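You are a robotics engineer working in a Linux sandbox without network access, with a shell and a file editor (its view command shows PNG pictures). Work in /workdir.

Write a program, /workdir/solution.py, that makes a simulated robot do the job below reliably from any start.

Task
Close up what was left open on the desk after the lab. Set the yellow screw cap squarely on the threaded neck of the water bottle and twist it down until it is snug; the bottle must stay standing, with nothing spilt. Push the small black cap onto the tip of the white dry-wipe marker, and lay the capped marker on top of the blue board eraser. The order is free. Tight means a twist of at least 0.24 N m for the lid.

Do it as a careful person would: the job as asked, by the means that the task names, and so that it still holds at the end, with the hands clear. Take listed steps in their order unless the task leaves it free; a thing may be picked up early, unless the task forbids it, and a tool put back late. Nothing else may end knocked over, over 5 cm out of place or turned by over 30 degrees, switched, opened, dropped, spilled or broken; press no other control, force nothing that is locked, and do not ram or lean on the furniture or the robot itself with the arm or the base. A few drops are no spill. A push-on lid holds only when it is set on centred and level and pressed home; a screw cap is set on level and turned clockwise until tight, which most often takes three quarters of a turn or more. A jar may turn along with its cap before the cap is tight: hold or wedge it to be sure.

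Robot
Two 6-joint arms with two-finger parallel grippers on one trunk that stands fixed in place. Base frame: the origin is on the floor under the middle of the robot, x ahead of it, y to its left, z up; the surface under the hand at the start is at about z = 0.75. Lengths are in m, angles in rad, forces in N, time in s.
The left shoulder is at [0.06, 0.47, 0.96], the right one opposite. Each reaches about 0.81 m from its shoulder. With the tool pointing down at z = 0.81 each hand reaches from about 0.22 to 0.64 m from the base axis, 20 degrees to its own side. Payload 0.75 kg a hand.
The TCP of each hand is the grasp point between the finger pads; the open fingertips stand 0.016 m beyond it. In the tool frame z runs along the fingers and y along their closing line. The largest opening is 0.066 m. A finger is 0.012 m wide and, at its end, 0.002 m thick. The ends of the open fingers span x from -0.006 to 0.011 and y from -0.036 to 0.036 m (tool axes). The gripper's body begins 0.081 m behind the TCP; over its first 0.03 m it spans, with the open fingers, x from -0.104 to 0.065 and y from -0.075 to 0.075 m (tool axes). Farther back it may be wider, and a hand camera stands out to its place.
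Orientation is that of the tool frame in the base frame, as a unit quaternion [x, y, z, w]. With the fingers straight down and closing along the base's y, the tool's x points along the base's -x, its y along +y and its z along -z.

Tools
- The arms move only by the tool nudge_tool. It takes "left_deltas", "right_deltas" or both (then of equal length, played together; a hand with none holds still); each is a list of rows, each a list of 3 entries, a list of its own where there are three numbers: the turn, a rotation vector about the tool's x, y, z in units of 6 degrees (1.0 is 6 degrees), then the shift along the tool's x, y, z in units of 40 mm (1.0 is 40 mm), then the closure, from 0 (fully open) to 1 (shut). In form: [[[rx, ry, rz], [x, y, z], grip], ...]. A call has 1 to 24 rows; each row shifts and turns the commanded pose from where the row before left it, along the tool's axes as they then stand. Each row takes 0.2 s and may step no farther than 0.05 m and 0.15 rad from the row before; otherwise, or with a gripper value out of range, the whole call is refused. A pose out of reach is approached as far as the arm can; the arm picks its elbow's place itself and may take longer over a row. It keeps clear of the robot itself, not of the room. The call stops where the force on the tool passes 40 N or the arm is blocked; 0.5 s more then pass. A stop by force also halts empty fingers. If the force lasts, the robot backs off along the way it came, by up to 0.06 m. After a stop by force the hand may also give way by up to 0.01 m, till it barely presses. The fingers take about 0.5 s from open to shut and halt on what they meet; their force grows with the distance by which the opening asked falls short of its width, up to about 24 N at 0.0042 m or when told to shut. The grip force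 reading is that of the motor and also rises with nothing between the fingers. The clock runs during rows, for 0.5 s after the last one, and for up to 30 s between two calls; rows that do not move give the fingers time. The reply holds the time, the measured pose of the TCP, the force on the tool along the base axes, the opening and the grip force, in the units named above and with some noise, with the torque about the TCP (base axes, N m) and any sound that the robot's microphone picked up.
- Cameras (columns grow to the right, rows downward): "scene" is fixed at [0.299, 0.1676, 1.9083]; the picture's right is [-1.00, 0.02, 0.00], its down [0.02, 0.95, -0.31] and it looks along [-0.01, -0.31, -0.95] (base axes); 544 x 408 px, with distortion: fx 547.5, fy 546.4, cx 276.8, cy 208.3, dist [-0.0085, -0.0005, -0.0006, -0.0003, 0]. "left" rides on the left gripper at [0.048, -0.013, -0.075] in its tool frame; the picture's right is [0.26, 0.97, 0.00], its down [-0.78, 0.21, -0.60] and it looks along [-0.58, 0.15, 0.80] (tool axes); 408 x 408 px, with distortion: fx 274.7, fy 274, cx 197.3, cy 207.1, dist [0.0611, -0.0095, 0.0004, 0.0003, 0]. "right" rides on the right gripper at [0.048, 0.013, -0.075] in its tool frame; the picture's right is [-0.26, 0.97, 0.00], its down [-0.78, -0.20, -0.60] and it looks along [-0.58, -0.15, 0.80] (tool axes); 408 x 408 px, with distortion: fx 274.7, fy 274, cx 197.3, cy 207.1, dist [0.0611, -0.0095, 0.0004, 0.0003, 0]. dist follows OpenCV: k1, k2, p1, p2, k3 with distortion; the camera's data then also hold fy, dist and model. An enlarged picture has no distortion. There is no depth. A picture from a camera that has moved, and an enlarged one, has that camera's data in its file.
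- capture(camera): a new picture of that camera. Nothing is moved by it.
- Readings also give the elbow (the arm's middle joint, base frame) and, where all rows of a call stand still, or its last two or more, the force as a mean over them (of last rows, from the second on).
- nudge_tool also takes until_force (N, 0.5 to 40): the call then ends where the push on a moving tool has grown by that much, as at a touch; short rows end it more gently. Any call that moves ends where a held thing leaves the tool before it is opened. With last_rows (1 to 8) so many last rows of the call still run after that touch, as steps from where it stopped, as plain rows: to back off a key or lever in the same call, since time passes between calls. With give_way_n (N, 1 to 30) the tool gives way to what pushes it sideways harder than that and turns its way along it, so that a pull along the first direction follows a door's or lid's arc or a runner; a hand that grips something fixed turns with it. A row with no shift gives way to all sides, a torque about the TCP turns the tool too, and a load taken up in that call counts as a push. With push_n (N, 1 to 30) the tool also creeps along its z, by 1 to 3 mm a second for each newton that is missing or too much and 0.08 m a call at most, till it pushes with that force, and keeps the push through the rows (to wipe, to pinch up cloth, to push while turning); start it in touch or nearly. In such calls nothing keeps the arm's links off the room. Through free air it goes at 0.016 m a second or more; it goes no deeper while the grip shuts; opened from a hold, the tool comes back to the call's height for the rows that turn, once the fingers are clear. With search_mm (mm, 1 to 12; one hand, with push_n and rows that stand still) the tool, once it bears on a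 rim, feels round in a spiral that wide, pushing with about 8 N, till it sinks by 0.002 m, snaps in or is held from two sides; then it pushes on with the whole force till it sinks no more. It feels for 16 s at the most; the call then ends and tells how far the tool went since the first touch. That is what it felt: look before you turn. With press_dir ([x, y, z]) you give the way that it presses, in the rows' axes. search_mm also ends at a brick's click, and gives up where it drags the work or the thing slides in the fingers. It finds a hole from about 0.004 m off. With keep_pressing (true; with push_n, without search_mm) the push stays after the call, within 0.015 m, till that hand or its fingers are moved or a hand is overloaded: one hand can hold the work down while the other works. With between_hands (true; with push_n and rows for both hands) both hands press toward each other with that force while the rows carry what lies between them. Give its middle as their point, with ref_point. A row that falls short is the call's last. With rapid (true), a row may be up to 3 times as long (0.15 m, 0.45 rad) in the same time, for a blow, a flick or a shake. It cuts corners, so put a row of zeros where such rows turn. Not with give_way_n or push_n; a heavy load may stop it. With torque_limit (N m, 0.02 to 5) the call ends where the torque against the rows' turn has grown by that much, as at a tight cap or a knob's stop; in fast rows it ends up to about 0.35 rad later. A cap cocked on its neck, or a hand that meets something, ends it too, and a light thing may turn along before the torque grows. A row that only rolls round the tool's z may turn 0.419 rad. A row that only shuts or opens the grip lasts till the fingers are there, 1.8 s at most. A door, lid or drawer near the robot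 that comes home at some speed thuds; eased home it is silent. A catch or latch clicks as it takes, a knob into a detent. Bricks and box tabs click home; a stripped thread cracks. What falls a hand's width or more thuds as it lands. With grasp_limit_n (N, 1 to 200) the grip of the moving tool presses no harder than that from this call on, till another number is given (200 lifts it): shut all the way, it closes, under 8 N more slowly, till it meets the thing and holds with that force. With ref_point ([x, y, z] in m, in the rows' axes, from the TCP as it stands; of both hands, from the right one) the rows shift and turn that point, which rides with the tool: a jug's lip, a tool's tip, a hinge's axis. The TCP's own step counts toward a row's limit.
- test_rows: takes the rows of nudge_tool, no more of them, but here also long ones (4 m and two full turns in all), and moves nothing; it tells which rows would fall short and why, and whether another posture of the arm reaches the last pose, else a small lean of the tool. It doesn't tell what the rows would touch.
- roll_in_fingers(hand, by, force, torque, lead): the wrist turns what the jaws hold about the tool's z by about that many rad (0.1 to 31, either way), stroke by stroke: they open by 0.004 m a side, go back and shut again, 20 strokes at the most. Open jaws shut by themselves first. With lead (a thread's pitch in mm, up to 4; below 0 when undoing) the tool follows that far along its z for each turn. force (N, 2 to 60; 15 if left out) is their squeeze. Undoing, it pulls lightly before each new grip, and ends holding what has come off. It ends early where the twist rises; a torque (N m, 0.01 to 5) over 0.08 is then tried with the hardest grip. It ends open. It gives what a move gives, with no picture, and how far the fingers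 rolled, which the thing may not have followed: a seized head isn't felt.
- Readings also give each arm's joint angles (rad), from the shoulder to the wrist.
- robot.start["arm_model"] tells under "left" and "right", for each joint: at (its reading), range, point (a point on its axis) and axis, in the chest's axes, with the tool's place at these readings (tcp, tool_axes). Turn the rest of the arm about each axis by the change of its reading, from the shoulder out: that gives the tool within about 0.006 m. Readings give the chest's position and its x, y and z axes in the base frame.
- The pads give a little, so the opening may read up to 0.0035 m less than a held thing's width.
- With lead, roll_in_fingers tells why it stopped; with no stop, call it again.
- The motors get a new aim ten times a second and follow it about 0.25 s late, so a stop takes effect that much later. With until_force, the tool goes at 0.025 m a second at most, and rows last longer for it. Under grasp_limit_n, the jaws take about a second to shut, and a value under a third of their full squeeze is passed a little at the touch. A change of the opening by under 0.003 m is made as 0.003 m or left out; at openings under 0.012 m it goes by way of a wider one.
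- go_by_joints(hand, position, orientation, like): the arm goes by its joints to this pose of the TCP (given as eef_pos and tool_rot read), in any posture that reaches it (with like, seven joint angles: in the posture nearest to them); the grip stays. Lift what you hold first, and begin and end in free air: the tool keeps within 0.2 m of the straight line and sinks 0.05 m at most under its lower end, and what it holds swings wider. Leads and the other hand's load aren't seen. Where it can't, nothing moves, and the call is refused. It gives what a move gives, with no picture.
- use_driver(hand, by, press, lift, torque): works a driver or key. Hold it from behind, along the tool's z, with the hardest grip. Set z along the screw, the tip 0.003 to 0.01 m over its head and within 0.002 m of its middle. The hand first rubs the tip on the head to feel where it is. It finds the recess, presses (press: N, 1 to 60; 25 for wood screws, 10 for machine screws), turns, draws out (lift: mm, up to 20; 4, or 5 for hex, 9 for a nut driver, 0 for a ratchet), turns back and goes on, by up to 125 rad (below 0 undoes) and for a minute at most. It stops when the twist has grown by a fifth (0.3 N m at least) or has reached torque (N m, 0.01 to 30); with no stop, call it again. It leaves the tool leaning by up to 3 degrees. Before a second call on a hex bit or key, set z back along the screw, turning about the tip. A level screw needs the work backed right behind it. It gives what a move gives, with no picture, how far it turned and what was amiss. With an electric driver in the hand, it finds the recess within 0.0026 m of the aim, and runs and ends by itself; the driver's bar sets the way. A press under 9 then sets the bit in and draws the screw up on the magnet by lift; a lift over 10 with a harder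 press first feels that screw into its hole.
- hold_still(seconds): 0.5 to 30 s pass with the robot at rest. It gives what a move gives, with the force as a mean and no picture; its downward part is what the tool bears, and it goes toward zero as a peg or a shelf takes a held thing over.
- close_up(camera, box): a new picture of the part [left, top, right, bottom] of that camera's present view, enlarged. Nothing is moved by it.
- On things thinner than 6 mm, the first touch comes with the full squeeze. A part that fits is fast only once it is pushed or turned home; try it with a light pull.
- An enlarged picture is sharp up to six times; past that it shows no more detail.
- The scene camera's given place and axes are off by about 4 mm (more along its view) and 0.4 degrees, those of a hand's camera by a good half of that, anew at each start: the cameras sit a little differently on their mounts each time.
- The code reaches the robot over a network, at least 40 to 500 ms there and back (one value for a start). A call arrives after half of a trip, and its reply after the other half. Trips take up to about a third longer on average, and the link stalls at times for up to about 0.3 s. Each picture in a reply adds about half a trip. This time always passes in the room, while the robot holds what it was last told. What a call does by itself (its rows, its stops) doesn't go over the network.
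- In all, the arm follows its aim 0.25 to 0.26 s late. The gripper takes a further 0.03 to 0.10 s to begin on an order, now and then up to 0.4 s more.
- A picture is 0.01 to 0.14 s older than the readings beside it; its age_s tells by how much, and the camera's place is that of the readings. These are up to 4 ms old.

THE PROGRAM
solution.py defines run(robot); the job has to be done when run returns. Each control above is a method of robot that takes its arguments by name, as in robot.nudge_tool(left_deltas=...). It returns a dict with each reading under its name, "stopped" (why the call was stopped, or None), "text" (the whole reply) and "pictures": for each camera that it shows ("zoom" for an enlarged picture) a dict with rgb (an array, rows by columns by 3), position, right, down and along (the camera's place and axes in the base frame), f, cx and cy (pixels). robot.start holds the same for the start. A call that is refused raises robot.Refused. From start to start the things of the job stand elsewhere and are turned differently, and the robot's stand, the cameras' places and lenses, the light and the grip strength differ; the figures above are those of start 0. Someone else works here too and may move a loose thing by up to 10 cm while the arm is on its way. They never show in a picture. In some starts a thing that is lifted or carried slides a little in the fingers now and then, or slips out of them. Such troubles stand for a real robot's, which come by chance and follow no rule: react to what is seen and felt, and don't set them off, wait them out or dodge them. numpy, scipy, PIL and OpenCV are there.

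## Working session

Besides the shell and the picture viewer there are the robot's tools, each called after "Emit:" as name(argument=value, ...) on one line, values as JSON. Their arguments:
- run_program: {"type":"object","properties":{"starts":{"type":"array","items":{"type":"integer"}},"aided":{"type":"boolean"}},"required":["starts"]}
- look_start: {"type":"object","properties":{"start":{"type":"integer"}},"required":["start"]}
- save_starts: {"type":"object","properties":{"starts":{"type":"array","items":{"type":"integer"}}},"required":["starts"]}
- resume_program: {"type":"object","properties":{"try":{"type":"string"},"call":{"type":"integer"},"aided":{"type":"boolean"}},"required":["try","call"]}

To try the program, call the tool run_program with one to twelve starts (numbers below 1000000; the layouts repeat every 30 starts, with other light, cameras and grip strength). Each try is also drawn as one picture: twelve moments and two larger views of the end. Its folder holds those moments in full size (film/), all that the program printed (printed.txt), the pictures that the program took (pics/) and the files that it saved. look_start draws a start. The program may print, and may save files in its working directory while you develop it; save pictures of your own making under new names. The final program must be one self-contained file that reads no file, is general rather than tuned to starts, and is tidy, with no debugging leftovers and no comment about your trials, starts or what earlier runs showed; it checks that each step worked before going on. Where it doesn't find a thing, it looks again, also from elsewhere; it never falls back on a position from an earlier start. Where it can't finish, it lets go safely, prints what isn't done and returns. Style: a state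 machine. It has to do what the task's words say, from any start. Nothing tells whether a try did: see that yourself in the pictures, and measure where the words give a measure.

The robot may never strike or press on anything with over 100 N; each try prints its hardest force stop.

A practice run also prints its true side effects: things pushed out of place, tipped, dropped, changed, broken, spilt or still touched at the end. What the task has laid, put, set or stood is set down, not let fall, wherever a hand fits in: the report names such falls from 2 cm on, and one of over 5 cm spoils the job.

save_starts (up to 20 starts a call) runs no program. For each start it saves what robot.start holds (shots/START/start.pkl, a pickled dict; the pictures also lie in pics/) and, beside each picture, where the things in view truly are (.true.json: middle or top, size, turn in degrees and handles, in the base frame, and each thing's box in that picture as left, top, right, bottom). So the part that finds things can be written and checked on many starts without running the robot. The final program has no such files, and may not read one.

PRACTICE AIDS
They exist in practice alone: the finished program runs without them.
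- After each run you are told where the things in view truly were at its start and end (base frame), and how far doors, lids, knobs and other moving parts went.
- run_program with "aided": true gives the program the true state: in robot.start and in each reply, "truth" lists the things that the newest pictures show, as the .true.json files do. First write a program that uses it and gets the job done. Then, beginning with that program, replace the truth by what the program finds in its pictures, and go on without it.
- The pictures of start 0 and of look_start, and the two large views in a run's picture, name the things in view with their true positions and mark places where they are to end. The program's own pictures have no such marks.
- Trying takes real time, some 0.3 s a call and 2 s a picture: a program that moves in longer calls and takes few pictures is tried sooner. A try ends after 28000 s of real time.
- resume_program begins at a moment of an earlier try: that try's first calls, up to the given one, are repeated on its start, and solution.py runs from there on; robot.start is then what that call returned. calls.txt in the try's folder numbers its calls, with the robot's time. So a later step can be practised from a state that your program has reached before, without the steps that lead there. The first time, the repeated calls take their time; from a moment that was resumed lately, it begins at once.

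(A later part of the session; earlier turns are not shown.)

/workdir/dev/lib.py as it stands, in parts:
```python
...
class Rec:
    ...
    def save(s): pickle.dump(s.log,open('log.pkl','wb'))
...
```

View /workdir/dev/o.png

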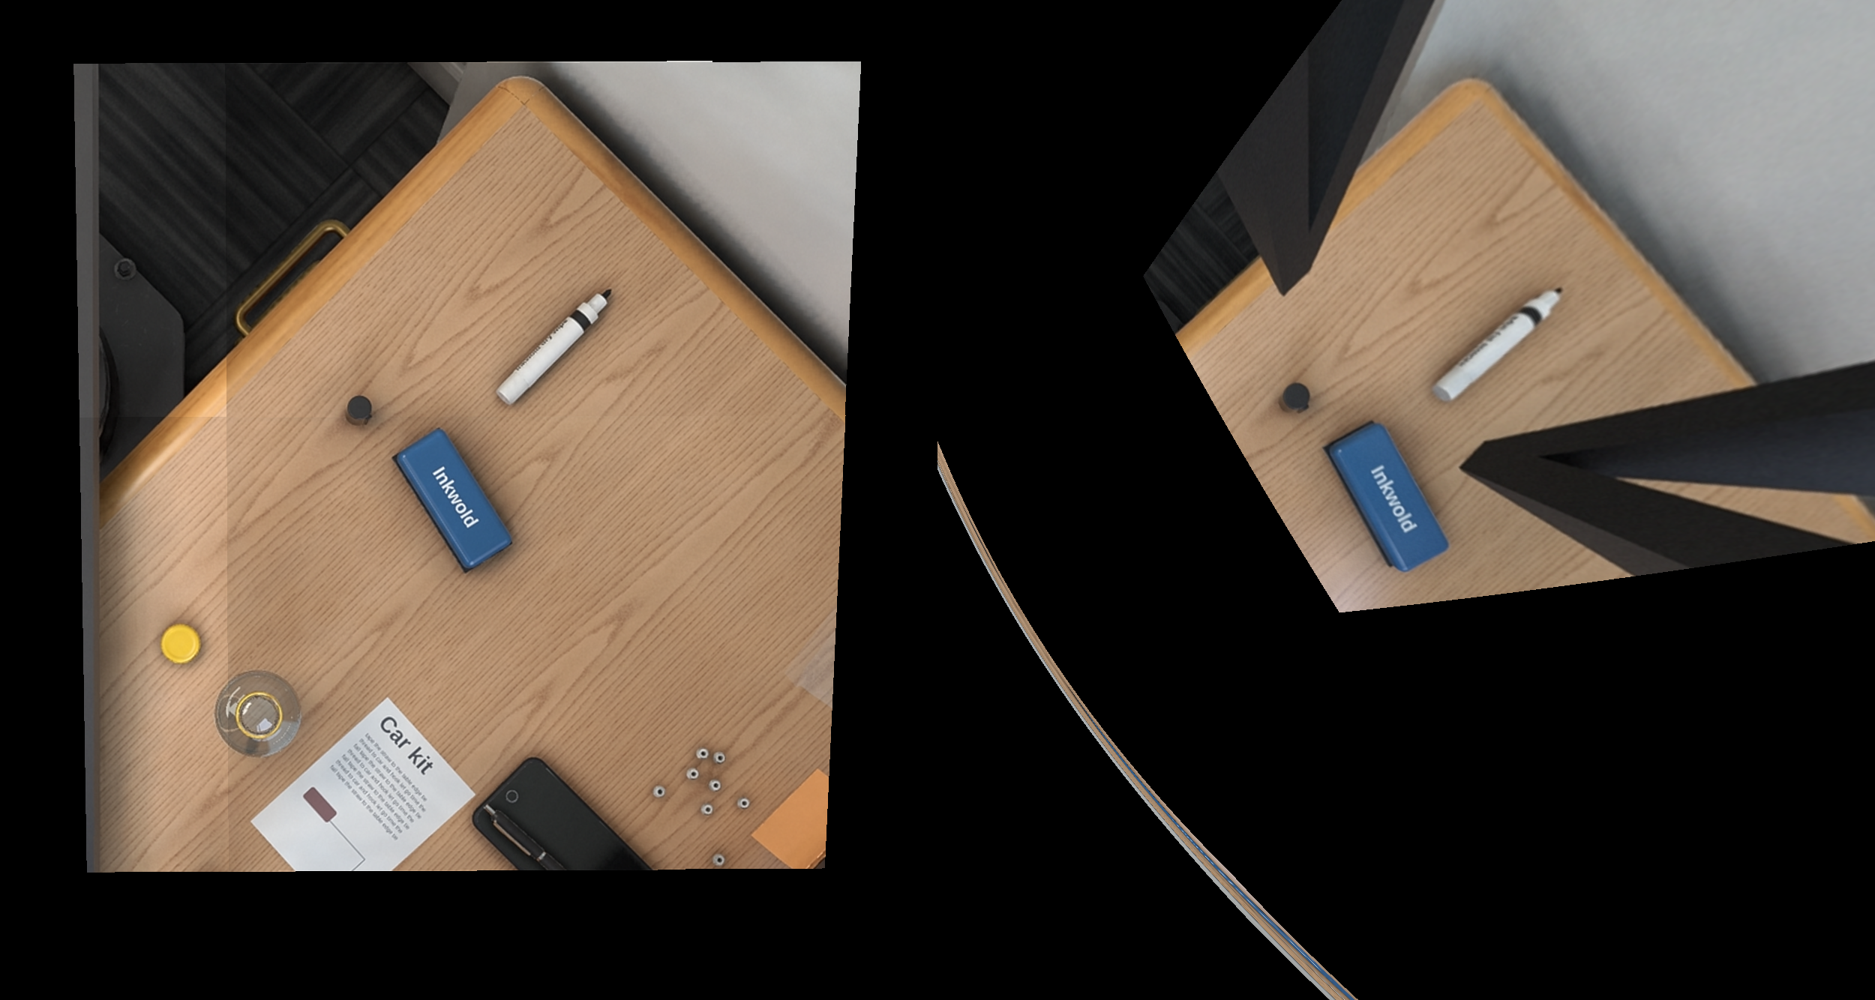

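```bash
cd /workdir; cat > dev/vis.py <<'E'
import numpy as np, cv2
from scipy.spatial.transform import Rotation as Rot
from scipy.optimize import least_squares
DESK_Z=0.75
class View:
    def __init__(s,pic):
        s.K=np.array([[pic['f'],0,pic['cx']],[0,pic.get('fy',pic['f']),pic['cy']],[0,0,1.]])
        s.rgb=np.ascontiguousarray(pic['rgb'])
        if 'dist' in pic:
            h,w=s.rgb.shape[:2]
            m=cv2.initUndistortRectifyMap(s.K,np.array(pic['dist'],float),None,s.K,(w,h),cv2.CV_32FC1)
            s.rgb=cv2.remap(s.rgb,*m,cv2.INTER_CUBIC)
        s.R=Rot.from_matrix(np.array([pic['right'],pic['down'],pic['along']]).T).as_matrix(); s.C=np.array(pic['position'],float)
        s.size=s.rgb.shape[1::-1]
    def project(s,P):
        d=(np.asarray(P)-s.C)@s.R@s.K.T
        return d[...,:2]/np.maximum(d[...,2:],1e-6)
    def rays(s,uv):
        uv=np.asarray(uv,float)
        return np.concatenate([uv,np.ones_like(uv[...,:1])],-1)@np.linalg.inv(s.K).T@s.R.T
    def on_plane(s,uv,z=DESK_Z):
        d=s.rays(uv); return s.C+d*(z-s.C[2])/np.minimum(d[...,2:],-1e-6)
    def H(s,z=DESK_Z):
        return s.K@s.R.T@np.array([[1,0,-s.C[0]],[0,1,-s.C[1]],[0,0,z-s.C[2]]])
def wood(rgb):
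    r,g,b=cv2.GaussianBlur(rgb,(0,0),1.0).astype(np.float32).transpose(2,0,1)
    return (r>60)&(r-b>0.13*r)&(r>g*1.04)&(b>0.3*r)
def grain(gray,mask,s1=0.8,s2=4.0):
    m=mask.astype(np.float32)
    blur=lambda a,s:cv2.GaussianBlur(a*m,(0,0),s)/(cv2.GaussianBlur(m,(0,0),s)+1e-4)
    d=blur(gray,s1)-blur(gray,s2)
    return np.clip(d/np.sqrt(blur(d*d,12)+0.004**2),-2.5,2.5)*m
def logg(rgb): return np.log(rgb.astype(np.float32)@np.float32([0.2,0.45,0.35])+10)
def erode(m,n): return cv2.erode(m.astype(np.uint8),np.ones((n,n),np.uint8),borderValue=0)>0
class DeskMap:
    RES=0.0005; O=np.array([0.1,-0.65]); SIZE=(1600,1800)
    def __init__(s):
        s.A=np.array([[s.RES,0,s.O[0]],[0,s.RES,s.O[1]],[0,0,1]])
        s.g=np.zeros(s.SIZE[::-1],np.float32); s.m=np.zeros(s.SIZE[::-1],bool); s.rgb=np.zeros(s.SIZE[::-1]+(3,),np.uint8); s.seen=s.m.copy()
    def add(s,v):
        H=v.H()@s.A; fl=cv2.WARP_INVERSE_MAP
        rgb=cv2.warpPerspective(v.rgb,H,s.SIZE,flags=cv2.INTER_CUBIC|fl)
        inside=cv2.warpPerspective(erode(np.ones(v.size[::-1]),5).astype(np.uint8),H,s.SIZE,flags=fl)>0
        m=erode(wood(rgb)&inside,7); g=logg(rgb); mf=m.astype(np.float32)
        g-=cv2.GaussianBlur(g*mf,(0,0),20)/(cv2.GaussianBlur(mf,(0,0),20)+1e-4)
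        new=m&~s.m; s.g[new]=g[new]; s.m|=m
        n=inside&~s.seen; s.rgb[n]=rgb[n]; s.seen|=inside
    def render(s,v):
        w,h=v.size; S=np.array([[3,0,1],[0,3,1],[0,0,1.]])
        H=v.H()@s.A
        g=cv2.resize(cv2.warpPerspective(s.g,S@H,(3*w,3*h)),(w,h),interpolation=cv2.INTER_AREA)
        m=cv2.warpPerspective(s.m.astype(np.uint8),H,(w,h),flags=cv2.INTER_NEAREST)>0
        d=v.rays(np.stack(np.meshgrid(np.arange(w),np.arange(h)),-1))
        return g,m&(d[...,2]<-0.25*np.linalg.norm(d,axis=-1))
    def matches(s,v,T,tm,reach,half=18,step=14):
        g,m=s.render(v); G=np.pad(grain(g,m),reach)
        full=cv2.blur(tm.astype(np.float32),(2*half+1,)*2,borderType=cv2.BORDER_CONSTANT)
        out=[]
        for y in range(half,v.size[1]-half,step):
            for x in range(half,v.size[0]-half,step):
                if full[y,x]<0.85: continue
                t=T[y-half:y+half+1,x-half:x+half+1]; W=G[y-half:y+half+2*reach+1,x-half:x+half+2*reach+1]
                c=cv2.matchTemplate(W,t,cv2.TM_CCORR)/(t*t).sum()
                j,i=np.unravel_index(c.argmax(),c.shape)
                if c[j,i]>0.35: out.append((x,y,x+i-reach,y+j-reach))
        out=np.array(out,float).reshape(-1,4)
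        return out[:,:2],v.on_plane(out[:,2:])
    def coarse(s,v,T,tm,reach):
        uv,P=s.matches(v,T,tm,reach)
        if len(uv)<8: return 0
        ok,rv,tv,inl=cv2.solvePnPRansac(P,uv,v.K,None,iterationsCount=1500,reprojectionError=2.0,confidence=0.9999,flags=cv2.SOLVEPNP_AP3P)
        if not ok or len(inl)<8: return 0
        inl=inl.ravel(); R0,C0=v.R,v.C
        def res(x):
            v.R=Rot.from_rotvec(x[:3]).as_matrix()@R0; v.C=C0+x[3:]
            return np.r_[(v.project(P[inl])-uv[inl]).ravel(),x[:3]/0.05,x[3:]/0.01]
        res(least_squares(res,np.zeros(6)).x)
        return len(inl)
    def refine(s,v,T,tm,iters=6):
        w,h=v.size; uv=np.stack(np.meshgrid(np.arange(w),np.arange(h)),-1)
        x=(uv[...,0]-v.K[0,2])/v.K[0,0]; y=(uv[...,1]-v.K[1,2])/v.K[1,1]
        for it in range(iters):
            g,m=s.render(v); G=grain(g,m); ok=erode(m&tm,3)
            if ok.sum()<3000: return 0,0,None
            b=lambda a:cv2.GaussianBlur(a*ok,(0,0),8)
            ncc=b(G*T)/np.sqrt(b(G*G)*b(T*T)+1e-6)
            gy,gx=np.gradient(G); ty,tx=np.gradient(T)
            iz=(v.rays(uv)[...,2]/(DESK_Z-v.C[2]))[ok]; X,Y=x[ok],y[ok]; o=np.zeros_like(X)
            Ju=np.stack([X*Y,-(1+X*X),Y,-iz,o,X*iz],-1)*v.K[0,0]; Jv=np.stack([1+Y*Y,-X*Y,-X,o,-iz,Y*iz],-1)*v.K[1,1]
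            Jg=-(gx[ok,None]*Ju+gy[ok,None]*Jv); Jt=-(tx[ok,None]*Ju+ty[ok,None]*Jv)
            wt=np.clip(ncc[ok],0,1)**3
            A=(Jg*wt[:,None]).T@Jt; A=(A+A.T)/2
            d=np.linalg.solve(A,((Jg+Jt)/2*wt[:,None]).T@(T-G)[ok])
            v.C=v.C+v.R@d[3:]; v.R=v.R@Rot.from_rotvec(d[:3]).as_matrix()
            if np.abs(d[:3]).max()<1e-4 and np.abs(d[3:]).max()<3e-5: break
        return float((ncc[ok]>0.6).mean()),int((ncc[ok]>0.6).sum()),np.sqrt(np.diag(np.linalg.inv(A))*10)
    def locate(s,v,reach=45):
        tm=erode(wood(v.rgb),7); T=grain(logg(v.rgb),tm)
        n=s.coarse(v,T,tm,reach)
        n2=s.coarse(v,T,tm,6) if n else 0
        return (n,n2)+s.refine(v,T,tm)
E
cat > dev/reg1.py <<'E'
import sys,time; sys.path.insert(0,'/workdir/dev')
from vis import *
import pickle
np.set_printoptions(precision=2,suppress=True,linewidth=200)
log=pickle.load(open(sys.argv[1]+'/log.pkl','rb'))
D=DeskMap()
for n,k,r in log:
    if n=='close_up' and k['camera']=='scene': D.add(View(r['pictures']['zoom']))
out=[]
for n,k,r in log:
    if n in('nudge_tool','hold_still'): last=r
    if n in('capture','close_up') and k['camera']!='scene':
        h=k['camera']; v=View(list(r['pictures'].values())[0]); R0,C0=v.R,v.C; t=time.time()
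        q=D.locate(v)
        Rt=Rot.from_quat(last[h+'_tool_rot']).as_matrix(); p=np.array(last[h+'_eef_pos'])
        dR=v.R@R0.T; ptrue=v.C+dR@(p-C0)
        print(h[0],n[:3],np.array(last[h+'_joint angles'])[[0,1,3,4,5,6]],'dp',(ptrue-p)*1000,'dR',Rot.from_matrix(dR).as_rotvec(degrees=True),'tool',Rot.from_matrix(dR).as_rotvec(degrees=True)@Rt,q[:2],'%.2f'%q[2],q[3],'%.1fs'%(time.time()-t), None if q[4] is None else '%.2f %.2f'%(np.degrees(q[4][:3]).max(),q[4][3:].max()*1000))
        out.append((h,last,R0,C0,v.R,v.C,q))
pickle.dump(out,open(sys.argv[1]+'/reg.pkl','wb'))
E
python3 dev/reg1.py runs/004_start3;python3 dev/reg1.py runs/004_start8
```

```text
r cap [ 0.61 -0.21  1.68  0.    1.68  0.01] dp [-2.73  4.53  5.36] dR [ 2.76  1.46 -2.21] tool [-3.11 -0.35  2.2 ] (133, 151) 0.88 37678 0.3s 0.09 0.90
r cap [ 0.78  0.07  1.51  0.    1.57 -0.  ] dp [-3.73  3.2   5.26] dR [ 2.41  1.83 -2.55] tool [-3.04 -0.4   2.51] (154, 169) 0.88 45752 0.3s 0.07 0.54
r cap [0.81 0.41 1.36 0.   1.38 0.02] dp [-2.89  2.2   5.6 ] dR [ 2.33  1.85 -3.11] tool [-3.   -0.35  3.07] (159, 208) 0.95 56247 0.4s 0.05 0.30
r cap [0.81 0.53 1.5  0.   1.11 0.02] dp [-1.7   1.88  5.31] dR [ 2.14  1.75 -3.79] tool [-2.74 -0.29  3.81] (180, 284) 0.98 76092 0.4s 0.03 0.14
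r clo [0.81 0.53 1.5  0.   1.11 0.02] dp [-1.66  2.02  5.26] dR [ 2.14  1.74 -3.79] tool [-2.73 -0.29  3.8 ] (203, 313) 0.99 81260 0.4s 0.03 0.13
r cap [0.82 0.55 1.49 0.   1.11 0.04] dp [-1.68  2.16  5.13] dR [ 2.11  1.72 -3.82] tool [-2.75 -0.27  3.79] (177, 293) 0.97 78151 0.3s 0.03 0.14
r cap [ 0.83  0.55  1.49 -0.01  1.1  -0.73] dp [-4.19  0.64  5.53] dR [ 2.13  1.93 -3.79] tool [-1.95 -2.1   3.8 ] (142, 253) 0.95 66175 0.4s 0.05 0.20
r cap [ 0.83  0.55  1.49 -0.    1.1  -1.53] dp [-5.1  -2.27  5.38] dR [ 2.2   2.13 -3.86] tool [ 0.04 -3.07  3.86] (135, 212) 0.87 52593 0.4s 0.10 0.35
r cap [ 0.83  0.55  1.5  -0.    1.1   0.04] dp [-1.7   2.15  5.22] dR [ 2.13  1.74 -3.82] tool [-2.74 -0.27  3.82] (186, 301) 0.95 77302 0.3s 0.03 0.14
r cap [ 0.83  0.55  1.5  -0.01  1.1   0.82] dp [0.98 0.97 5.1 ] dR [ 1.96  1.62 -3.84] tool [-1.96  1.62  3.84] (279, 384) 0.94 92053 0.5s 0.03 0.13
r cap [ 0.83  0.55  1.5  -0.    1.1   1.6 ] dp [ 1.93 -1.42  5.21] dR [ 1.8   1.61 -3.84] tool [-0.15  2.43  3.83] (191, 322) 0.91 80909 0.4s 0.04 0.17
r cap [ 0.83  0.55  1.5  -0.01  1.1   0.05] dp [-1.75  1.95  5.26] dR [ 2.12  1.72 -3.85] tool [-2.74 -0.24  3.83] (177, 294) 0.96 78557 0.4s 0.03 0.14
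r cap [ 0.83  0.38  1.9  -0.05  0.47  0.09] dp [ 0.48 -2.23  5.79] dR [ 2.31  1.99 -4.24] tool [-1.17 -0.2   5.08] (132, 218) 0.96 59096 0.3s 0.04 0.13
r cap [ 0.84  0.34  2.09 -0.56  0.07  0.6 ] dp [ 2.   -5.57  5.44] dR [ 2.46  1.96 -4.27] tool [ 0.11 -0.33  5.29] (155, 178) 0.94 47157 0.3s 0.05 0.15
r cap [ 0.83  0.45  1.67 -0.01  0.86  0.04] dp [-1.28  0.6   5.65] dR [ 2.26  1.83 -3.99] tool [-2.22 -0.31  4.4 ] (140, 257) 0.97 69112 0.3s 0.03 0.14
r cap [0.82 0.88 0.95 0.01 1.77 0.03] dp [-1.59  3.64  4.02] dR [ 1.63  1.31 -3.14] tool [-3.24 -0.22  1.92] (287, 357) 0.95 87118 0.4s 0.04 0.15
r cap [ 0.66  0.71  1.3   0.4   1.4  -1.77] dp [-0.86 -0.59  9.87] dR [ 1.7   2.18 -3.63] tool [ 0.93 -3.43  2.86] (105, 131) 0.95 35893 0.2s 0.11 0.41
r cap [ 0.82  0.71  1.28  0.    1.38 -1.54] dp [-4.87 -0.74  5.83] dR [ 1.95  1.95 -3.75] tool [-0.02 -3.55  3.02] (182, 222) 0.92 56979 0.3s 0.08 0.27
r cap [0.82 0.7  1.28 0.   1.38 0.02] dp [-2.07  3.3   4.89] dR [ 1.85  1.51 -3.67] tool [-3.14 -0.25  3.05] (270, 370) 0.96 94000 0.4s 0.03 0.11
r cap [ 0.7   0.88  0.94  0.    1.26 -0.08] dp [-1.25  1.64  5.58] dR [ 2.58  1.72 -3.22] tool [-2.86 -0.59  3.39] (182, 269) 0.94 72115 0.3s 0.03 0.11
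r cap [ 0.69  1.22  0.4   0.    1.46 -0.09] dp [-1.11  1.11  5.89] dR [ 2.72  1.76 -2.72] tool [-2.99 -0.66  2.91] (176, 254) 0.92 67274 0.3s 0.03 0.10
r cap [ 0.69  0.77  0.41 -0.02  2.18 -0.11] dp [-0.65  2.36  4.63] dR [ 2.03  1.36 -1.46] tool [-2.65 -0.48  0.91] (201, 219) 0.92 56244 0.3s 0.06 0.49
l cap [ 1.01  0.16  1.65 -0.05  0.81  0.07] dp [-0.06  3.68 -0.  ] dR [ 2.44 -2.47 -3.21] tool [-1.36  0.55  4.5 ] (88, 127) 0.86 35618 0.4s 0.10 0.79
l cap [ 1.07  0.56  1.59 -0.09  0.23  0.1 ] dp [-3.68  1.58 -0.43] dR [ 2.41 -2.73 -3.5 ] tool [-0.18  0.7   5.  ] (85, 140) 0.82 35219 0.3s 0.10 0.51
l cap [ 1.07  0.8   1.37 -0.12  0.22  0.13] dp [-4.4   1.41 -0.09] dR [ 2.44 -2.74 -3.49] tool [-0.19  0.71  5.01] (92, 157) 0.89 38998 0.3s 0.10 0.30
l cap [ 0.97  0.63  1.74 -0.19 -0.41  0.14] dp [-7.71 -1.41 -3.15] dR [ 2.64 -2.91 -2.88] tool [1.19 0.83 4.65] (27, 49) 0.79 10652 0.2s 0.28 1.84
l cap [ 0.96  0.63  1.74 -0.18 -0.41 -1.44] dp [-7.48 -1.68 -0.94] dR [ 2.7  -2.77 -3.09] tool [ 0.93 -1.44  4.65] (61, 74) 0.86 20576 0.3s 0.13 0.69
l cap [ 0.96  0.63  1.74 -0.18 -0.41  0.12] dp [-7.77 -1.75 -3.45] dR [ 2.64 -3.01 -2.9 ] tool [1.21 0.75 4.74] (30, 44) 0.70 9414 0.2s 0.30 2.00
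l cap [ 0.96  0.63  1.74 -0.19 -0.41  1.7 ] dp [-9.24 -2.26 -3.44] dR [ 2.72 -2.96 -2.88] tool [-0.84  1.18  4.72] (101, 165) 0.86 42354 0.3s 0.06 0.30
r cap [ 0.62 -0.21  1.68 -0.01  1.69  0.01] dp [ 6.54 -7.55  1.36] dR [-0.88  0.92  3.12] tool [ 0.23  1.24 -3.13] (144, 156) 0.82 38085 0.3s 0.10 0.93
r cap [ 0.79  0.07  1.52 -0.01  1.56  0.01] dp [ 6.79 -7.69  2.33] dR [-1.01  0.85  3.21] tool [ 0.17  1.28 -3.22] (155, 202) 0.89 52549 0.4s 0.07 0.49
r cap [ 0.81  0.41  1.36 -0.01  1.38  0.03] dp [ 6.53 -7.09  2.55] dR [-0.91  0.76  3.36] tool [ 0.14  1.14 -3.38] (141, 188) 0.95 57145 0.3s 0.05 0.27
r cap [ 0.81  0.53  1.51 -0.01  1.1   0.03] dp [ 6.09 -6.31  2.61] dR [-0.94  0.81  3.53] tool [ 0.08  1.2  -3.54] (162, 269) 0.99 74906 0.3s 0.03 0.12
r clo [ 0.81  0.53  1.51 -0.01  1.1   0.03] dp [ 6.13 -6.23  2.6 ] dR [-0.94  0.81  3.53] tool [ 0.08  1.2  -3.54] (183, 299) 0.99 80310 0.3s 0.03 0.11
r cap [ 0.83  0.55  1.49 -0.01  1.11  0.04] dp [ 5.9  -6.27  2.81] dR [-0.93  0.83  3.52] tool [ 0.08  1.2  -3.54] (171, 271) 0.98 75134 0.3s 0.03 0.13
r cap [ 0.83  0.55  1.49 -0.01  1.11 -0.73] dp [ 6.01 -5.85  2.71] dR [-0.9   0.92  3.51] tool [-0.88  0.88 -3.53] (125, 223) 0.96 60597 0.3s 0.06 0.22
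r cap [ 0.83  0.55  1.49 -0.01  1.11 -1.52] dp [ 5.22 -6.05  2.73] dR [-0.94  0.97  3.46] tool [-1.31  0.01 -3.47] (167, 242) 0.99 62519 0.3s 0.09 0.31
r cap [ 0.83  0.55  1.49 -0.01  1.1   0.04] dp [ 6.16 -6.31  2.52] dR [-0.94  0.82  3.52] tool [ 0.08  1.21 -3.54] (176, 273) 0.98 75542 0.3s 0.03 0.12
r cap [ 0.83  0.55  1.5  -0.01  1.1   0.83] dp [ 6.36 -6.74  2.71] dR [-1.    0.76  3.5 ] tool [ 0.98  0.74 -3.51] (216, 310) 0.97 83696 0.3s 0.03 0.13
r cap [ 0.83  0.55  1.5  -0.01  1.1   1.61] dp [ 5.74 -7.11  2.59] dR [-1.05  0.77  3.49] tool [ 1.26 -0.21 -3.51] (226, 313) 0.92 79970 0.4s 0.04 0.15
r cap [ 0.83  0.55  1.5  -0.02  1.1   0.05] dp [ 6.31 -6.05  2.64] dR [-0.94  0.84  3.52] tool [ 0.11  1.2  -3.54] (184, 283) 0.99 76905 0.4s 0.03 0.12
r cap [ 0.83  0.38  1.9  -0.07  0.46  0.1 ] dp [ 5.62 -5.85  0.64] dR [-1.68  0.04  3.38] tool [-0.26  1.18 -3.57] (44, 173) 0.98 51682 0.4s 0.04 0.13
r cap [ 0.84  0.33  2.1  -0.63  0.08  0.67] dp [ 6.66 -6.24 -0.6 ] dR [-2.29 -0.99  2.71] tool [ 0.2   0.87 -3.58] (19, 135) 0.98 40778 0.3s 0.06 0.18
r cap [ 0.83  0.45  1.68 -0.02  0.86  0.05] dp [ 5.95 -6.18  2.12] dR [-1.22  0.51  3.54] tool [-0.07  1.19 -3.59] (109, 226) 0.98 64149 0.3s 0.03 0.13
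r cap [0.82 0.88 0.94 0.   1.77 0.04] dp [ 6.94 -5.7   4.19] dR [-0.1   1.68  3.04] tool [ 0.33  1.2  -3.24] (320, 351) 0.93 85901 0.4s 0.04 0.15
r cap [ 0.66  0.71  1.3   0.4   1.4  -1.77] dp [ 5.08 -5.69  3.48] dR [0.6  0.68 3.62] tool [-1.58 -0.15 -3.38] (83, 165) 0.87 41559 0.3s 0.09 0.35
r cap [ 0.82  0.7   1.29  0.    1.38 -1.54] dp [ 6.02 -5.84  3.58] dR [-0.48  1.4   3.32] tool [-1.31  0.12 -3.39] (116, 237) 0.95 61261 0.3s 0.08 0.27
r cap [ 0.82  0.7   1.29 -0.    1.38  0.03] dp [ 6.52 -5.89  3.16] dR [-0.51  1.29  3.41] tool [ 0.21  1.23 -3.46] (300, 365) 0.97 92682 0.4s 0.03 0.11
r cap [ 0.7   0.88  0.95 -0.01  1.26 -0.09] dp [ 5.57 -5.45  2.18] dR [-1.08  0.77  3.4 ] tool [ 0.02  1.28 -3.42] (209, 287) 1.00 77833 0.3s 0.03 0.10
r cap [ 0.69  1.2   0.42 -0.01  1.45 -0.1 ] dp [ 4.73 -5.83  3.23] dR [-1.07  0.7   3.25] tool [ 0.03  1.22 -3.27] (159, 262) 0.99 72782 0.3s 0.03 0.08
r cap [ 0.7   0.73  0.4  -0.04  2.16 -0.11] dp [ 5.06 -7.16  2.04] dR [-0.6   1.22  2.87] tool [-0.    1.25 -2.92] (170, 188) 0.87 52038 0.3s 0.08 0.59
l cap [ 1.    0.17  1.64 -0.04  0.82  0.07] dp [ 7.09 -1.28 -4.5 ] dR [0.9  1.28 1.11] tool [-0.09  1.48 -1.22] (135, 142) 0.76 35673 0.3s 0.10 0.75
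l cap [ 1.07  0.56  1.59 -0.1   0.23  0.11] dp [ 9.06 -1.58 -5.71] dR [0.91 1.29 1.15] tool [-0.31  1.44 -1.28] (139, 155) 0.79 38899 0.3s 0.09 0.46
l cap [ 1.07  0.8   1.36 -0.1   0.22  0.11] dp [ 9.51 -1.43 -6.08] dR [0.9  1.26 1.17] tool [-0.34  1.42 -1.27] (105, 170) 0.88 43186 0.3s 0.08 0.25
l cap [ 0.97  0.63  1.73 -0.18 -0.39  0.13] dp [11.95 -3.41 -7.15] dR [0.75 1.31 1.1 ] tool [-0.71  1.31 -1.12] (43, 50) 0.87 11593 0.2s 0.22 1.53
l cap [ 0.96  0.63  1.74 -0.19 -0.41 -1.43] dp [11.36 -3.43 -5.94] dR [0.91 1.69 0.77] tool [ 1.63  0.34 -1.22] (41, 44) 0.77 18733 0.2s 0.13 0.72
l cap [ 0.96  0.62  1.74 -0.18 -0.41  0.12] dp [11.1  -3.13 -6.28] dR [0.8  1.4  1.05] tool [-0.65  1.41 -1.14] (45, 48) 0.90 12111 0.2s 0.21 1.55
l cap [ 0.97  0.62  1.74 -0.18 -0.41  1.7 ] dp [10.88 -3.32 -6.89] dR [1.13 1.45 1.37] tool [-1.71 -1.   -1.15] (99, 155) 0.84 40801 0.3s 0.06 0.31
```

```bash
cd /workdir; cat > dev/kin.py <<'E'
import numpy as np
from scipy.spatial.transform import Rotation as Rot
def rx(a): c,s=np.cos(a),np.sin(a); return np.array([[1,0,0],[0,c,-s],[0,s,c]])
def ry(a): c,s=np.cos(a),np.sin(a); return np.array([[c,0,s],[0,1,0],[-s,0,c]])
def rz(a): c,s=np.cos(a),np.sin(a); return np.array([[c,-s,0],[s,c,0],[0,0,1]])
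UP=np.array([0.05955,0,0.3]); L1=np.linalg.norm(UP); L2=0.3; L3=0.1998; BEND=np.arctan2(UP[0],UP[2])
TOOL=ry(np.pi/2)
def fk(S,q):
    A=rz(q[0])@ry(q[1]); E=S+A@UP; B=A@ry(q[2]-np.pi/2); W=E+L2*B[:,0]
    R=B@rx(q[3])@ry(q[4])@rx(q[5])@TOOL
    return W+L3*R[:,2],R,E,W
def ik(S,p,R,near=None):
    w=p-L3*R[:,2]-S; d=np.linalg.norm(w)
    c=(d*d-L1*L1-L2*L2)/(2*L1*L2)
    if abs(c)>=1: return None
    e=np.arccos(c); q0=np.arctan2(w[1],w[0])
    q1=np.arctan2(np.hypot(w[0],w[1]),w[2])-np.arctan2(L2*np.sin(e),L1+L2*np.cos(e))-BEND; q2=e+BEND
    M=(rz(q0)@ry(q1+q2-np.pi/2)).T@R@TOOL.T
    q4=np.arccos(np.clip(M[0,0],-1,1)); q3=np.arctan2(M[1,0],-M[2,0]); q5=np.arctan2(M[0,1],M[0,2])
    a=np.array([q0,q1,q2,q3,q4,q5]); wrap=lambda x:(x+np.pi)%(2*np.pi)-np.pi
    b=np.array([q0,q1,q2,wrap(q3+np.pi),-q4,wrap(q5+np.pi)])
    if near is None: return a if abs(q3)<np.pi/2 else b
    return a if np.abs(a-near).sum()<np.abs(b-near).sum() else b
SH={'left':np.array([0.06,0.47,0.96]),'right':np.array([0.06,-0.47,0.96])}
SG={'left':np.array([-1,1,1,-1,1,-1]),'right':np.ones(6)}
def qread(r,h): return np.array(r[h+'_joint angles'])[[0,1,3,4,5,6]]*SG[h]
E
cat > dev/fr.py <<'E'
import sys,pickle; sys.path.insert(0,'/workdir/dev')
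from kin import *
np.set_printoptions(precision=1,suppress=True,linewidth=200)
log=pickle.load(open(sys.argv[1]+'/log.pkl','rb'))
s=log[0][2]; P={h:(np.array(s[h+'_eef_pos']),Rot.from_quat(s[h+'_tool_rot']).as_matrix()) for h in SH}
prev=None
for n,k,r in log[1:]:
    if n not in('nudge_tool','hold_still'): continue
    h='left' if 'left_deltas' in k else 'right'
    p,R=P[h]
    for row in k.get(h+'_deltas',[]):
        p=p+R@np.array(row[1])*0.04; R=R@Rot.from_rotvec(np.array(row[0])*np.radians(6)).as_matrix()
    P[h]=(p,R)
    if 'out of reach' in r['text']: break
    q=qread(r,h); qc=ik(SH[h],p,R,q); pm=np.array(r[h+'_eef_pos']); qm=ik(SH[h],pm,Rot.from_quat(r[h+'_tool_rot']).as_matrix(),q)
    if prev is None: prev=(qc,qm)
    print('%5.1f'%r['time'],'dcmd',(qc-prev[0])*1000,'moved',(qm-prev[1])*1000,'cmd-q',(qc-qm)*1000,'fk',(fk(SH[h],q)[0]-pm)*1000); prev=(qc,qm)
E
python3 dev/fr.py runs/004_start8
```

```text
  2.0 dcmd [0. 0. 0. 0. 0. 0.] moved [0. 0. 0. 0. 0. 0.] cmd-q [  7.4   6.9 -20.8 -10.2   9.5   8.9] fk [-0.1 -0.1 -0.1]
  6.2 dcmd [1112.7  -27.8  377.2   -0.  -349.5  -21.7] moved [1118.8  -27.   366.9  -16.7 -338.    -5.1] cmd-q [  1.3   6.2 -10.5   6.4  -2.   -7.7] fk [-0.3  0.   0.2]
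  8.0 dcmd [ 169.1  284.  -154.2   -0.  -129.8   -5.4] moved [ 171.4  287.6 -153.2   -5.3 -127.    -6.2] cmd-q [ -0.9   2.6 -11.4  11.7  -4.7  -7. ] fk [ 0.2 -0.6  0. ]
 10.1 dcmd [  28.6  344.1 -159.     0.  -185.1   28.6] moved [  26.4  342.7 -160.3   -0.7 -184.    22.4] cmd-q [  1.2   3.9 -10.1  12.4  -5.8  -0.8] fk [0.  0.3 0.7]
 11.9 dcmd [   0.   115.4  161.4   -0.  -276.7    0. ] moved [   0.1  115.9  143.5    0.5 -275.4    0.3] cmd-q [ 1.2  3.4  7.7 11.9 -7.2 -1.1] fk [-0.3 -0.2  0.2]
 13.4 dcmd [0. 0. 0. 0. 0. 0.] moved [-0.1  0.6  2.  -0.  -2.6 -0.1] cmd-q [ 1.3  2.9  5.8 11.9 -4.6 -1. ] fk [-0.3 -0.2 -0. ]
 14.3 dcmd [-3.1  4.1 -7.3 -0.   3.2 -3.1] moved [ 0.9  3.7 -0.1 -2.3  1.7  1.9] cmd-q [-2.7  3.3 -1.4 14.1 -3.2 -6. ] fk [-0.1  0.  -0.2]
 15.2 dcmd [-3.1  4.2 -7.4 -0.   3.2 -3.1] moved [-2.1  1.5  1.1 -0.  -2.6  0.5] cmd-q [-3.6  6.  -9.9 14.1  2.7 -9.6] fk [-0.7  0.2 -0.1]
 16.1 dcmd [-3.   4.2 -7.4 -0.   3.2 -3. ] moved [-3.2  5.8 -5.4  0.9  1.4 -3.7] cmd-q [ -3.4   4.4 -12.   13.2   4.5  -9. ] fk [-0.2 -0.1  0.1]
 17.0 dcmd [ 3.  -4.2  7.4  0.  -3.2  3. ] moved [-0.2  0.6 -1.1  0.   0.5 -0.2] cmd-q [-0.2 -0.4 -3.5 13.2  0.8 -5.8] fk [-0.1  0.1 -0.3]
 17.9 dcmd [ 3.1 -4.2  7.4  0.  -3.2  3.1] moved [ 0.2 -0.1  0.5 -0.  -0.4  0.2] cmd-q [ 2.7 -4.5  3.4 13.2 -2.  -2.9] fk [-0.   0.1 -0.2]
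 18.9 dcmd [ 3.1 -4.1  7.3  0.  -3.2  3.1] moved [ 3.3  1.2 -0.7 -1.1  2.1  1.2] cmd-q [ 2.5 -9.9 11.4 14.4 -7.2 -1. ] fk [-0.7  0.3 -0.3]
 19.8 dcmd [ 3.1 -4.1  7.2  0.  -3.1  3.1] moved [ 1.2  0.3  7.8  0.7 -1.8  1. ] cmd-q [  4.3 -14.3  10.8  13.7  -8.6   1.1] fk [-0.4  0.2 -0.2]
 20.7 dcmd [ 2.9  4.4 -7.7  0.   3.3  2.9] moved [ 3.2 -1.1  3.5  0.  -2.4  3.2] cmd-q [ 4.1 -8.8 -0.4 13.7 -2.9  0.8] fk [ 0.3  0.1 -0.4]
 21.6 dcmd [ 2.9  4.4 -7.8  0.   3.4  2.9] moved [ 6.   1.  -1.1  0.1  0.1  5.9] cmd-q [ 1.  -5.4 -7.1 13.6  0.4 -2.2] fk [-0.2  0.2 -0.2]
 22.5 dcmd [ 2.9  4.4 -7.8  0.   3.4  2.9] moved [ 3.3 -0.6 -6.5 -0.7  0.8  3.6] cmd-q [ 0.6 -0.3 -8.5 14.3  2.9 -2.9] fk [-0.6  0.5 -0.3]
 23.4 dcmd [ 0.  -3.1 -2.1  0.   5.1 -0. ] moved [ 0.2  0.9 -7.1  0.9 12.5  2.3] cmd-q [ 0.4 -4.2 -3.4 13.4 -4.5 -5.2] fk [-0.4  0.4 -0.5]
 24.3 dcmd [ 0.  -3.  -2.1  0.   5.1 -0. ] moved [-0.3  0.4 -1.4  0.9  2.8 -0.8] cmd-q [ 0.7 -7.6 -4.1 12.5 -2.2 -4.4] fk [-0.7  0.  -0.7]
 25.2 dcmd [ 0.  -3.  -2.1  0.   5.2  0. ] moved [ 0.  -0.   0.8 -1.1  1.8 -2.1] cmd-q [  0.7 -10.6  -7.1  13.6   1.1  -2.3] fk [-0.6  0.4  0.1]
 26.1 dcmd [ 0.  -3.  -2.2  0.   5.2  0. ] moved [-0.1 -0.2 -6.   1.   8.  -0.6] cmd-q [  0.8 -13.4  -3.3  12.6  -1.7  -1.7] fk [-0.5  0.4 -0.3]
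 27.0 dcmd [ 0.   3.   2.2 -0.  -5.2 -0. ] moved [ 0.3  0.6 -1.8  0.   1.2  0.3] cmd-q [  0.5 -11.    0.6  12.6  -8.1  -1.9] fk [-0.7 -0.1 -0.5]
 27.9 dcmd [ 0.   3.   2.1 -0.  -5.2 -0. ] moved [ 0.2 -1.7  4.  -0.8 -8.6  0.7] cmd-q [ 0.3 -6.3 -1.3 13.4 -4.6 -2.6] fk [-0.   0.7  0.3]
 28.8 dcmd [ 0.   3.   2.1 -0.  -5.1  0. ] moved [ 0.4  1.4 -3.   0.2 -2.9  3. ] cmd-q [-0.1 -4.7  3.8 13.2 -6.8 -5.5] fk [-0.1  0.3  0.2]
 29.7 dcmd [ 0.   3.1  2.1 -0.  -5.1  0. ] moved [ 0.2 -0.6  1.   0.1 -4.9 -1.7] cmd-q [-0.3 -1.1  4.9 13.1 -7.  -3.9] fk [0.  0.3 0.2]
 32.8 dcmd [0. 0. 0. 0. 0. 0.] moved [ 0.   1.1  0.7 -0.  -1.8  0. ] cmd-q [-0.3 -2.2  4.2 13.1 -5.2 -3.9] fk [-0.4 -0.2 -0.1]
 34.9 dcmd [   0.     0.     0.    -0.     0.  -785.4] moved [  -0.8    0.8   -0.2    2.1    0.7 -782. ] cmd-q [ 0.5 -2.9  4.4 11.  -5.9 -7.3] fk [-0.3 -0.1  0.2]
 37.3 dcmd [   0.     0.     0.    -0.     0.  -785.4] moved [   0.7   -0.2    1.9   -0.5   -1.3 -779.8] cmd-q [ -0.2  -2.7   2.6  11.5  -4.6 -12.9] fk [-0.  -0.1 -0.3]
 41.1 dcmd [   0.     0.     0.     0.     0.  1570.8] moved [   0.6    0.4    1.2   -2.6   -5.  1555.7] cmd-q [-0.8 -3.1  1.4 14.1  0.4  2.2] fk [ 0.3 -0.1  0.2]
 43.8 dcmd [  0.    0.    0.    0.    0.  785.4] moved [ -0.8   0.4   1.6   4.7  -0.2 787.8] cmd-q [ 0.  -3.5 -0.2  9.4  0.5 -0.3] fk [0.2 0.3 0.2]
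 46.2 dcmd [  0.    0.    0.    0.    0.  785.4] moved [  0.2   2.   -0.9  -2.1   0.5 789.2] cmd-q [-0.2 -5.5  0.7 11.5  0.  -4.1] fk [-0.2  0.2  0.1]
 50.1 dcmd [    0.      0.      0.     -0.      0.  -1570.8] moved [   -0.      0.2    -1.1    -3.8     4.7 -1563.8] cmd-q [ -0.2  -5.7   1.8  15.3  -4.7 -11.1] fk [-0.2 -0.3 -0.5]
 52.0 dcmd [   8.8 -197.7  416.6  -48.2 -654.3   47.6] moved [   5.8 -169.8  406.3  -51.2 -645.8   46.4] cmd-q [  2.8 -33.6  12.2  18.3 -13.2  -9.9] fk [-0.1  0.5  0.4]
```

```bash
cd /workdir; cat > dev/fit0.py <<'E'
import sys,pickle; sys.path.insert(0,'/workdir/dev')
from kin import *
np.set_printoptions(precision=2,suppress=True,linewidth=200)
def frames(S,q):
    A0=rz(q[0]);A=A0@ry(q[1]); E=S+A@UP; B=A@ry(q[2]-np.pi/2); W=E+L2*B[:,0]; C=B@rx(q[3])@ry(q[4])
    return [(S,A0[:,2]),(S,A[:,1]),(E,A[:,1]),(W,B[:,0]),(W,C[:,1]),(W,C[:,0])]
def feats(h,q):
    p,R,E,W=fk(SH[h],q); F=[];sg=[]
    def rot(o,a,s): F.append(np.r_[np.cross(a,p-o),a]); sg.append(s)
    for a in np.eye(3): F.append(np.r_[a,0,0,0]); sg.append(0.008); rot(np.array([0.4,-0.2,0.75]),a,0.008)
    fr=frames(SH[h],q)
    for (o,a),s in zip(fr,(0.02,0.02,0.02,0.04,0.04,0.04)): rot(o,a,s)
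    g=np.array([0,0,-1.]); ms=[(0.5*SH[h]+0.5*E,0.8),(0.5*E+0.5*W,0.8),(W+0.08*R[:,2],0.8)]
    for j,k in ((1,0),(2,1),(3,2),(4,2)):
        o,a=fr[j]; tau=sum(m*9.8*np.cross(c-o,g)@a for c,m in ms[k:]); F.append(np.r_[np.cross(a,p-o),a]*tau); sg.append(0.003 if j<3 else 0.03)
    cam=p+R@np.array([0.048,0,-0.075])
    for a in R.T: F.append(np.r_[a,0,0,0]); sg.append(0.003); rot(cam,a,0.005)
    return np.array(F).T,np.array(sg)
for run in sys.argv[1:]:
  D=pickle.load(open(run+'/reg.pkl','rb'))
  for hh in ('right','left'):
    A=[];y=[]
    for h,r,R0,C0,R1,C1,_ in D:
        if h!=hh: continue
        Rt=Rot.from_quat(r[h+'_tool_rot']).as_matrix(); p=np.array(r[h+'_eef_pos']); dR=R1@R0.T
        q=ik(SH[h],p,Rt,qread(r,h)); F,sg=feats(h,q); A.append(F); y.append(np.r_[C1+dR@(p-C0)-p,Rot.from_matrix(dR).as_rotvec()])
    A=np.array(A);y=np.array(y); w=1/np.array([.0004]*3+[.002]*3)
    M=(A*w[:,None]).reshape(-1,len(sg)); x=np.linalg.solve(M.T@M+np.diag(1/sg**2),M.T@(y*w).ravel())
    print(run,hh,'base',x[0:6:2]*1000,np.degrees(x[1:6:2]),'joints',np.degrees(x[6:12]),'sag',x[12:16]*1000,'mount',x[16::2]*1000,np.degrees(x[17::2]))
    e=(y-A@x)*np.r_[[1000]*3,[57.3]*3]; print('rms',e.std(0),'max',np.abs(e).max(0))
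E
python3 dev/fit0.py runs/004_start3 runs/004_start8
```

```text
runs/004_start3 right base [ 0.55 -3.89  0.37] [ 0.06  0.05 -0.03] joints [-0.73 -0.1   0.05  2.92  0.02  1.75] sag [ 0.06 -0.51 -5.08 -3.67] mount [-1.92  2.8  -3.85] [-0.05 -0.26  0.01]
rms [0.17 0.24 0.15 0.06 0.04 0.03] max [0.39 0.82 0.29 0.15 0.09 0.08]
runs/004_start3 left base [ 0.03 -1.75 -0.83] [-0.    0.07 -0.04] joints [-0.47  0.14  0.12  2.18  0.74  2.52] sag [-0.52 -0.2  -1.75  1.3 ] mount [ 1.08  1.04 -2.92] [-0.02 -0.1   0.03]
rms [0.12 0.22 0.22 0.05 0.06 0.03] max [0.19 0.4  0.35 0.1  0.09 0.06]
runs/004_start8 right base [ 5.73 -3.34 -5.46] [-0.06  0.63  0.16] joints [ 0.06 -0.36 -0.01 -0.6   1.53 -2.97] sag [ -0.43  -1.1  -10.83  -5.54] mount [-0.47 -0.27 -2.37] [-0.08 -0.06 -0.04]
rms [0.28 0.15 0.3  0.05 0.05 0.04] max [0.79 0.29 0.81 0.09 0.1  0.13]
runs/004_start8 left base [ 5.98 -5.67 -1.44] [ 0.09  0.07 -0.06] joints [ 0.36  0.1  -0.36 -0.35  1.93 -0.7 ] sag [ 0.02  0.26 -5.63 -3.79] mount [0.59 0.41 1.83] [-0.03 -0.32 -0.01]
rms [0.27 0.13 0.25 0.02 0.04 0.02] max [0.54 0.28 0.51 0.04 0.07 0.03]
```

```bash
cd /workdir; cat > dev/fing0.py <<'E'
import sys,pickle; sys.path.insert(0,'/workdir/dev')
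from vis import *
from PIL import Image
log=pickle.load(open('runs/004_start8/log.pkl','rb'))
for n,k,r in log:
    if n=='nudge_tool': last=r
    if n=='close_up' and k['camera']=='right': break
v=View(r['pictures']['zoom']); R=Rot.from_quat(last['right_tool_rot']).as_matrix(); p=np.array(last['right_eef_pos'])
print(v.K, (v.C-p)@R, (R.T@v.R).round(4))
S=3
im=cv2.resize((255*(v.rgb/255.)**0.6).astype(np.uint8),None,fx=S,fy=S,interpolation=cv2.INTER_CUBIC)
for x in(-0.006,0.006):
  for y in(-0.033,0.033,-0.035,0.035):
    for z in (0.016,0):
        u=v.project(p+R@np.array([x,y,z]))*S+1; cv2.circle(im,tuple(int(a) for a in u),3,(255,0,0) if z else (0,255,0),-1)
Image.fromarray(im[200:]).save('dev/o.png')
E
python3 dev/fing0.py
```

```text
[[282.1   0.  197.7]
 [  0.  282.1 207. ]
 [  0.    0.    1. ]] [ 0.0485715   0.01281513 -0.07394837] [[-0.256  -0.7762 -0.5762]
 [ 0.9667 -0.2044 -0.1541]
 [ 0.0019 -0.5965  0.8026]]
```

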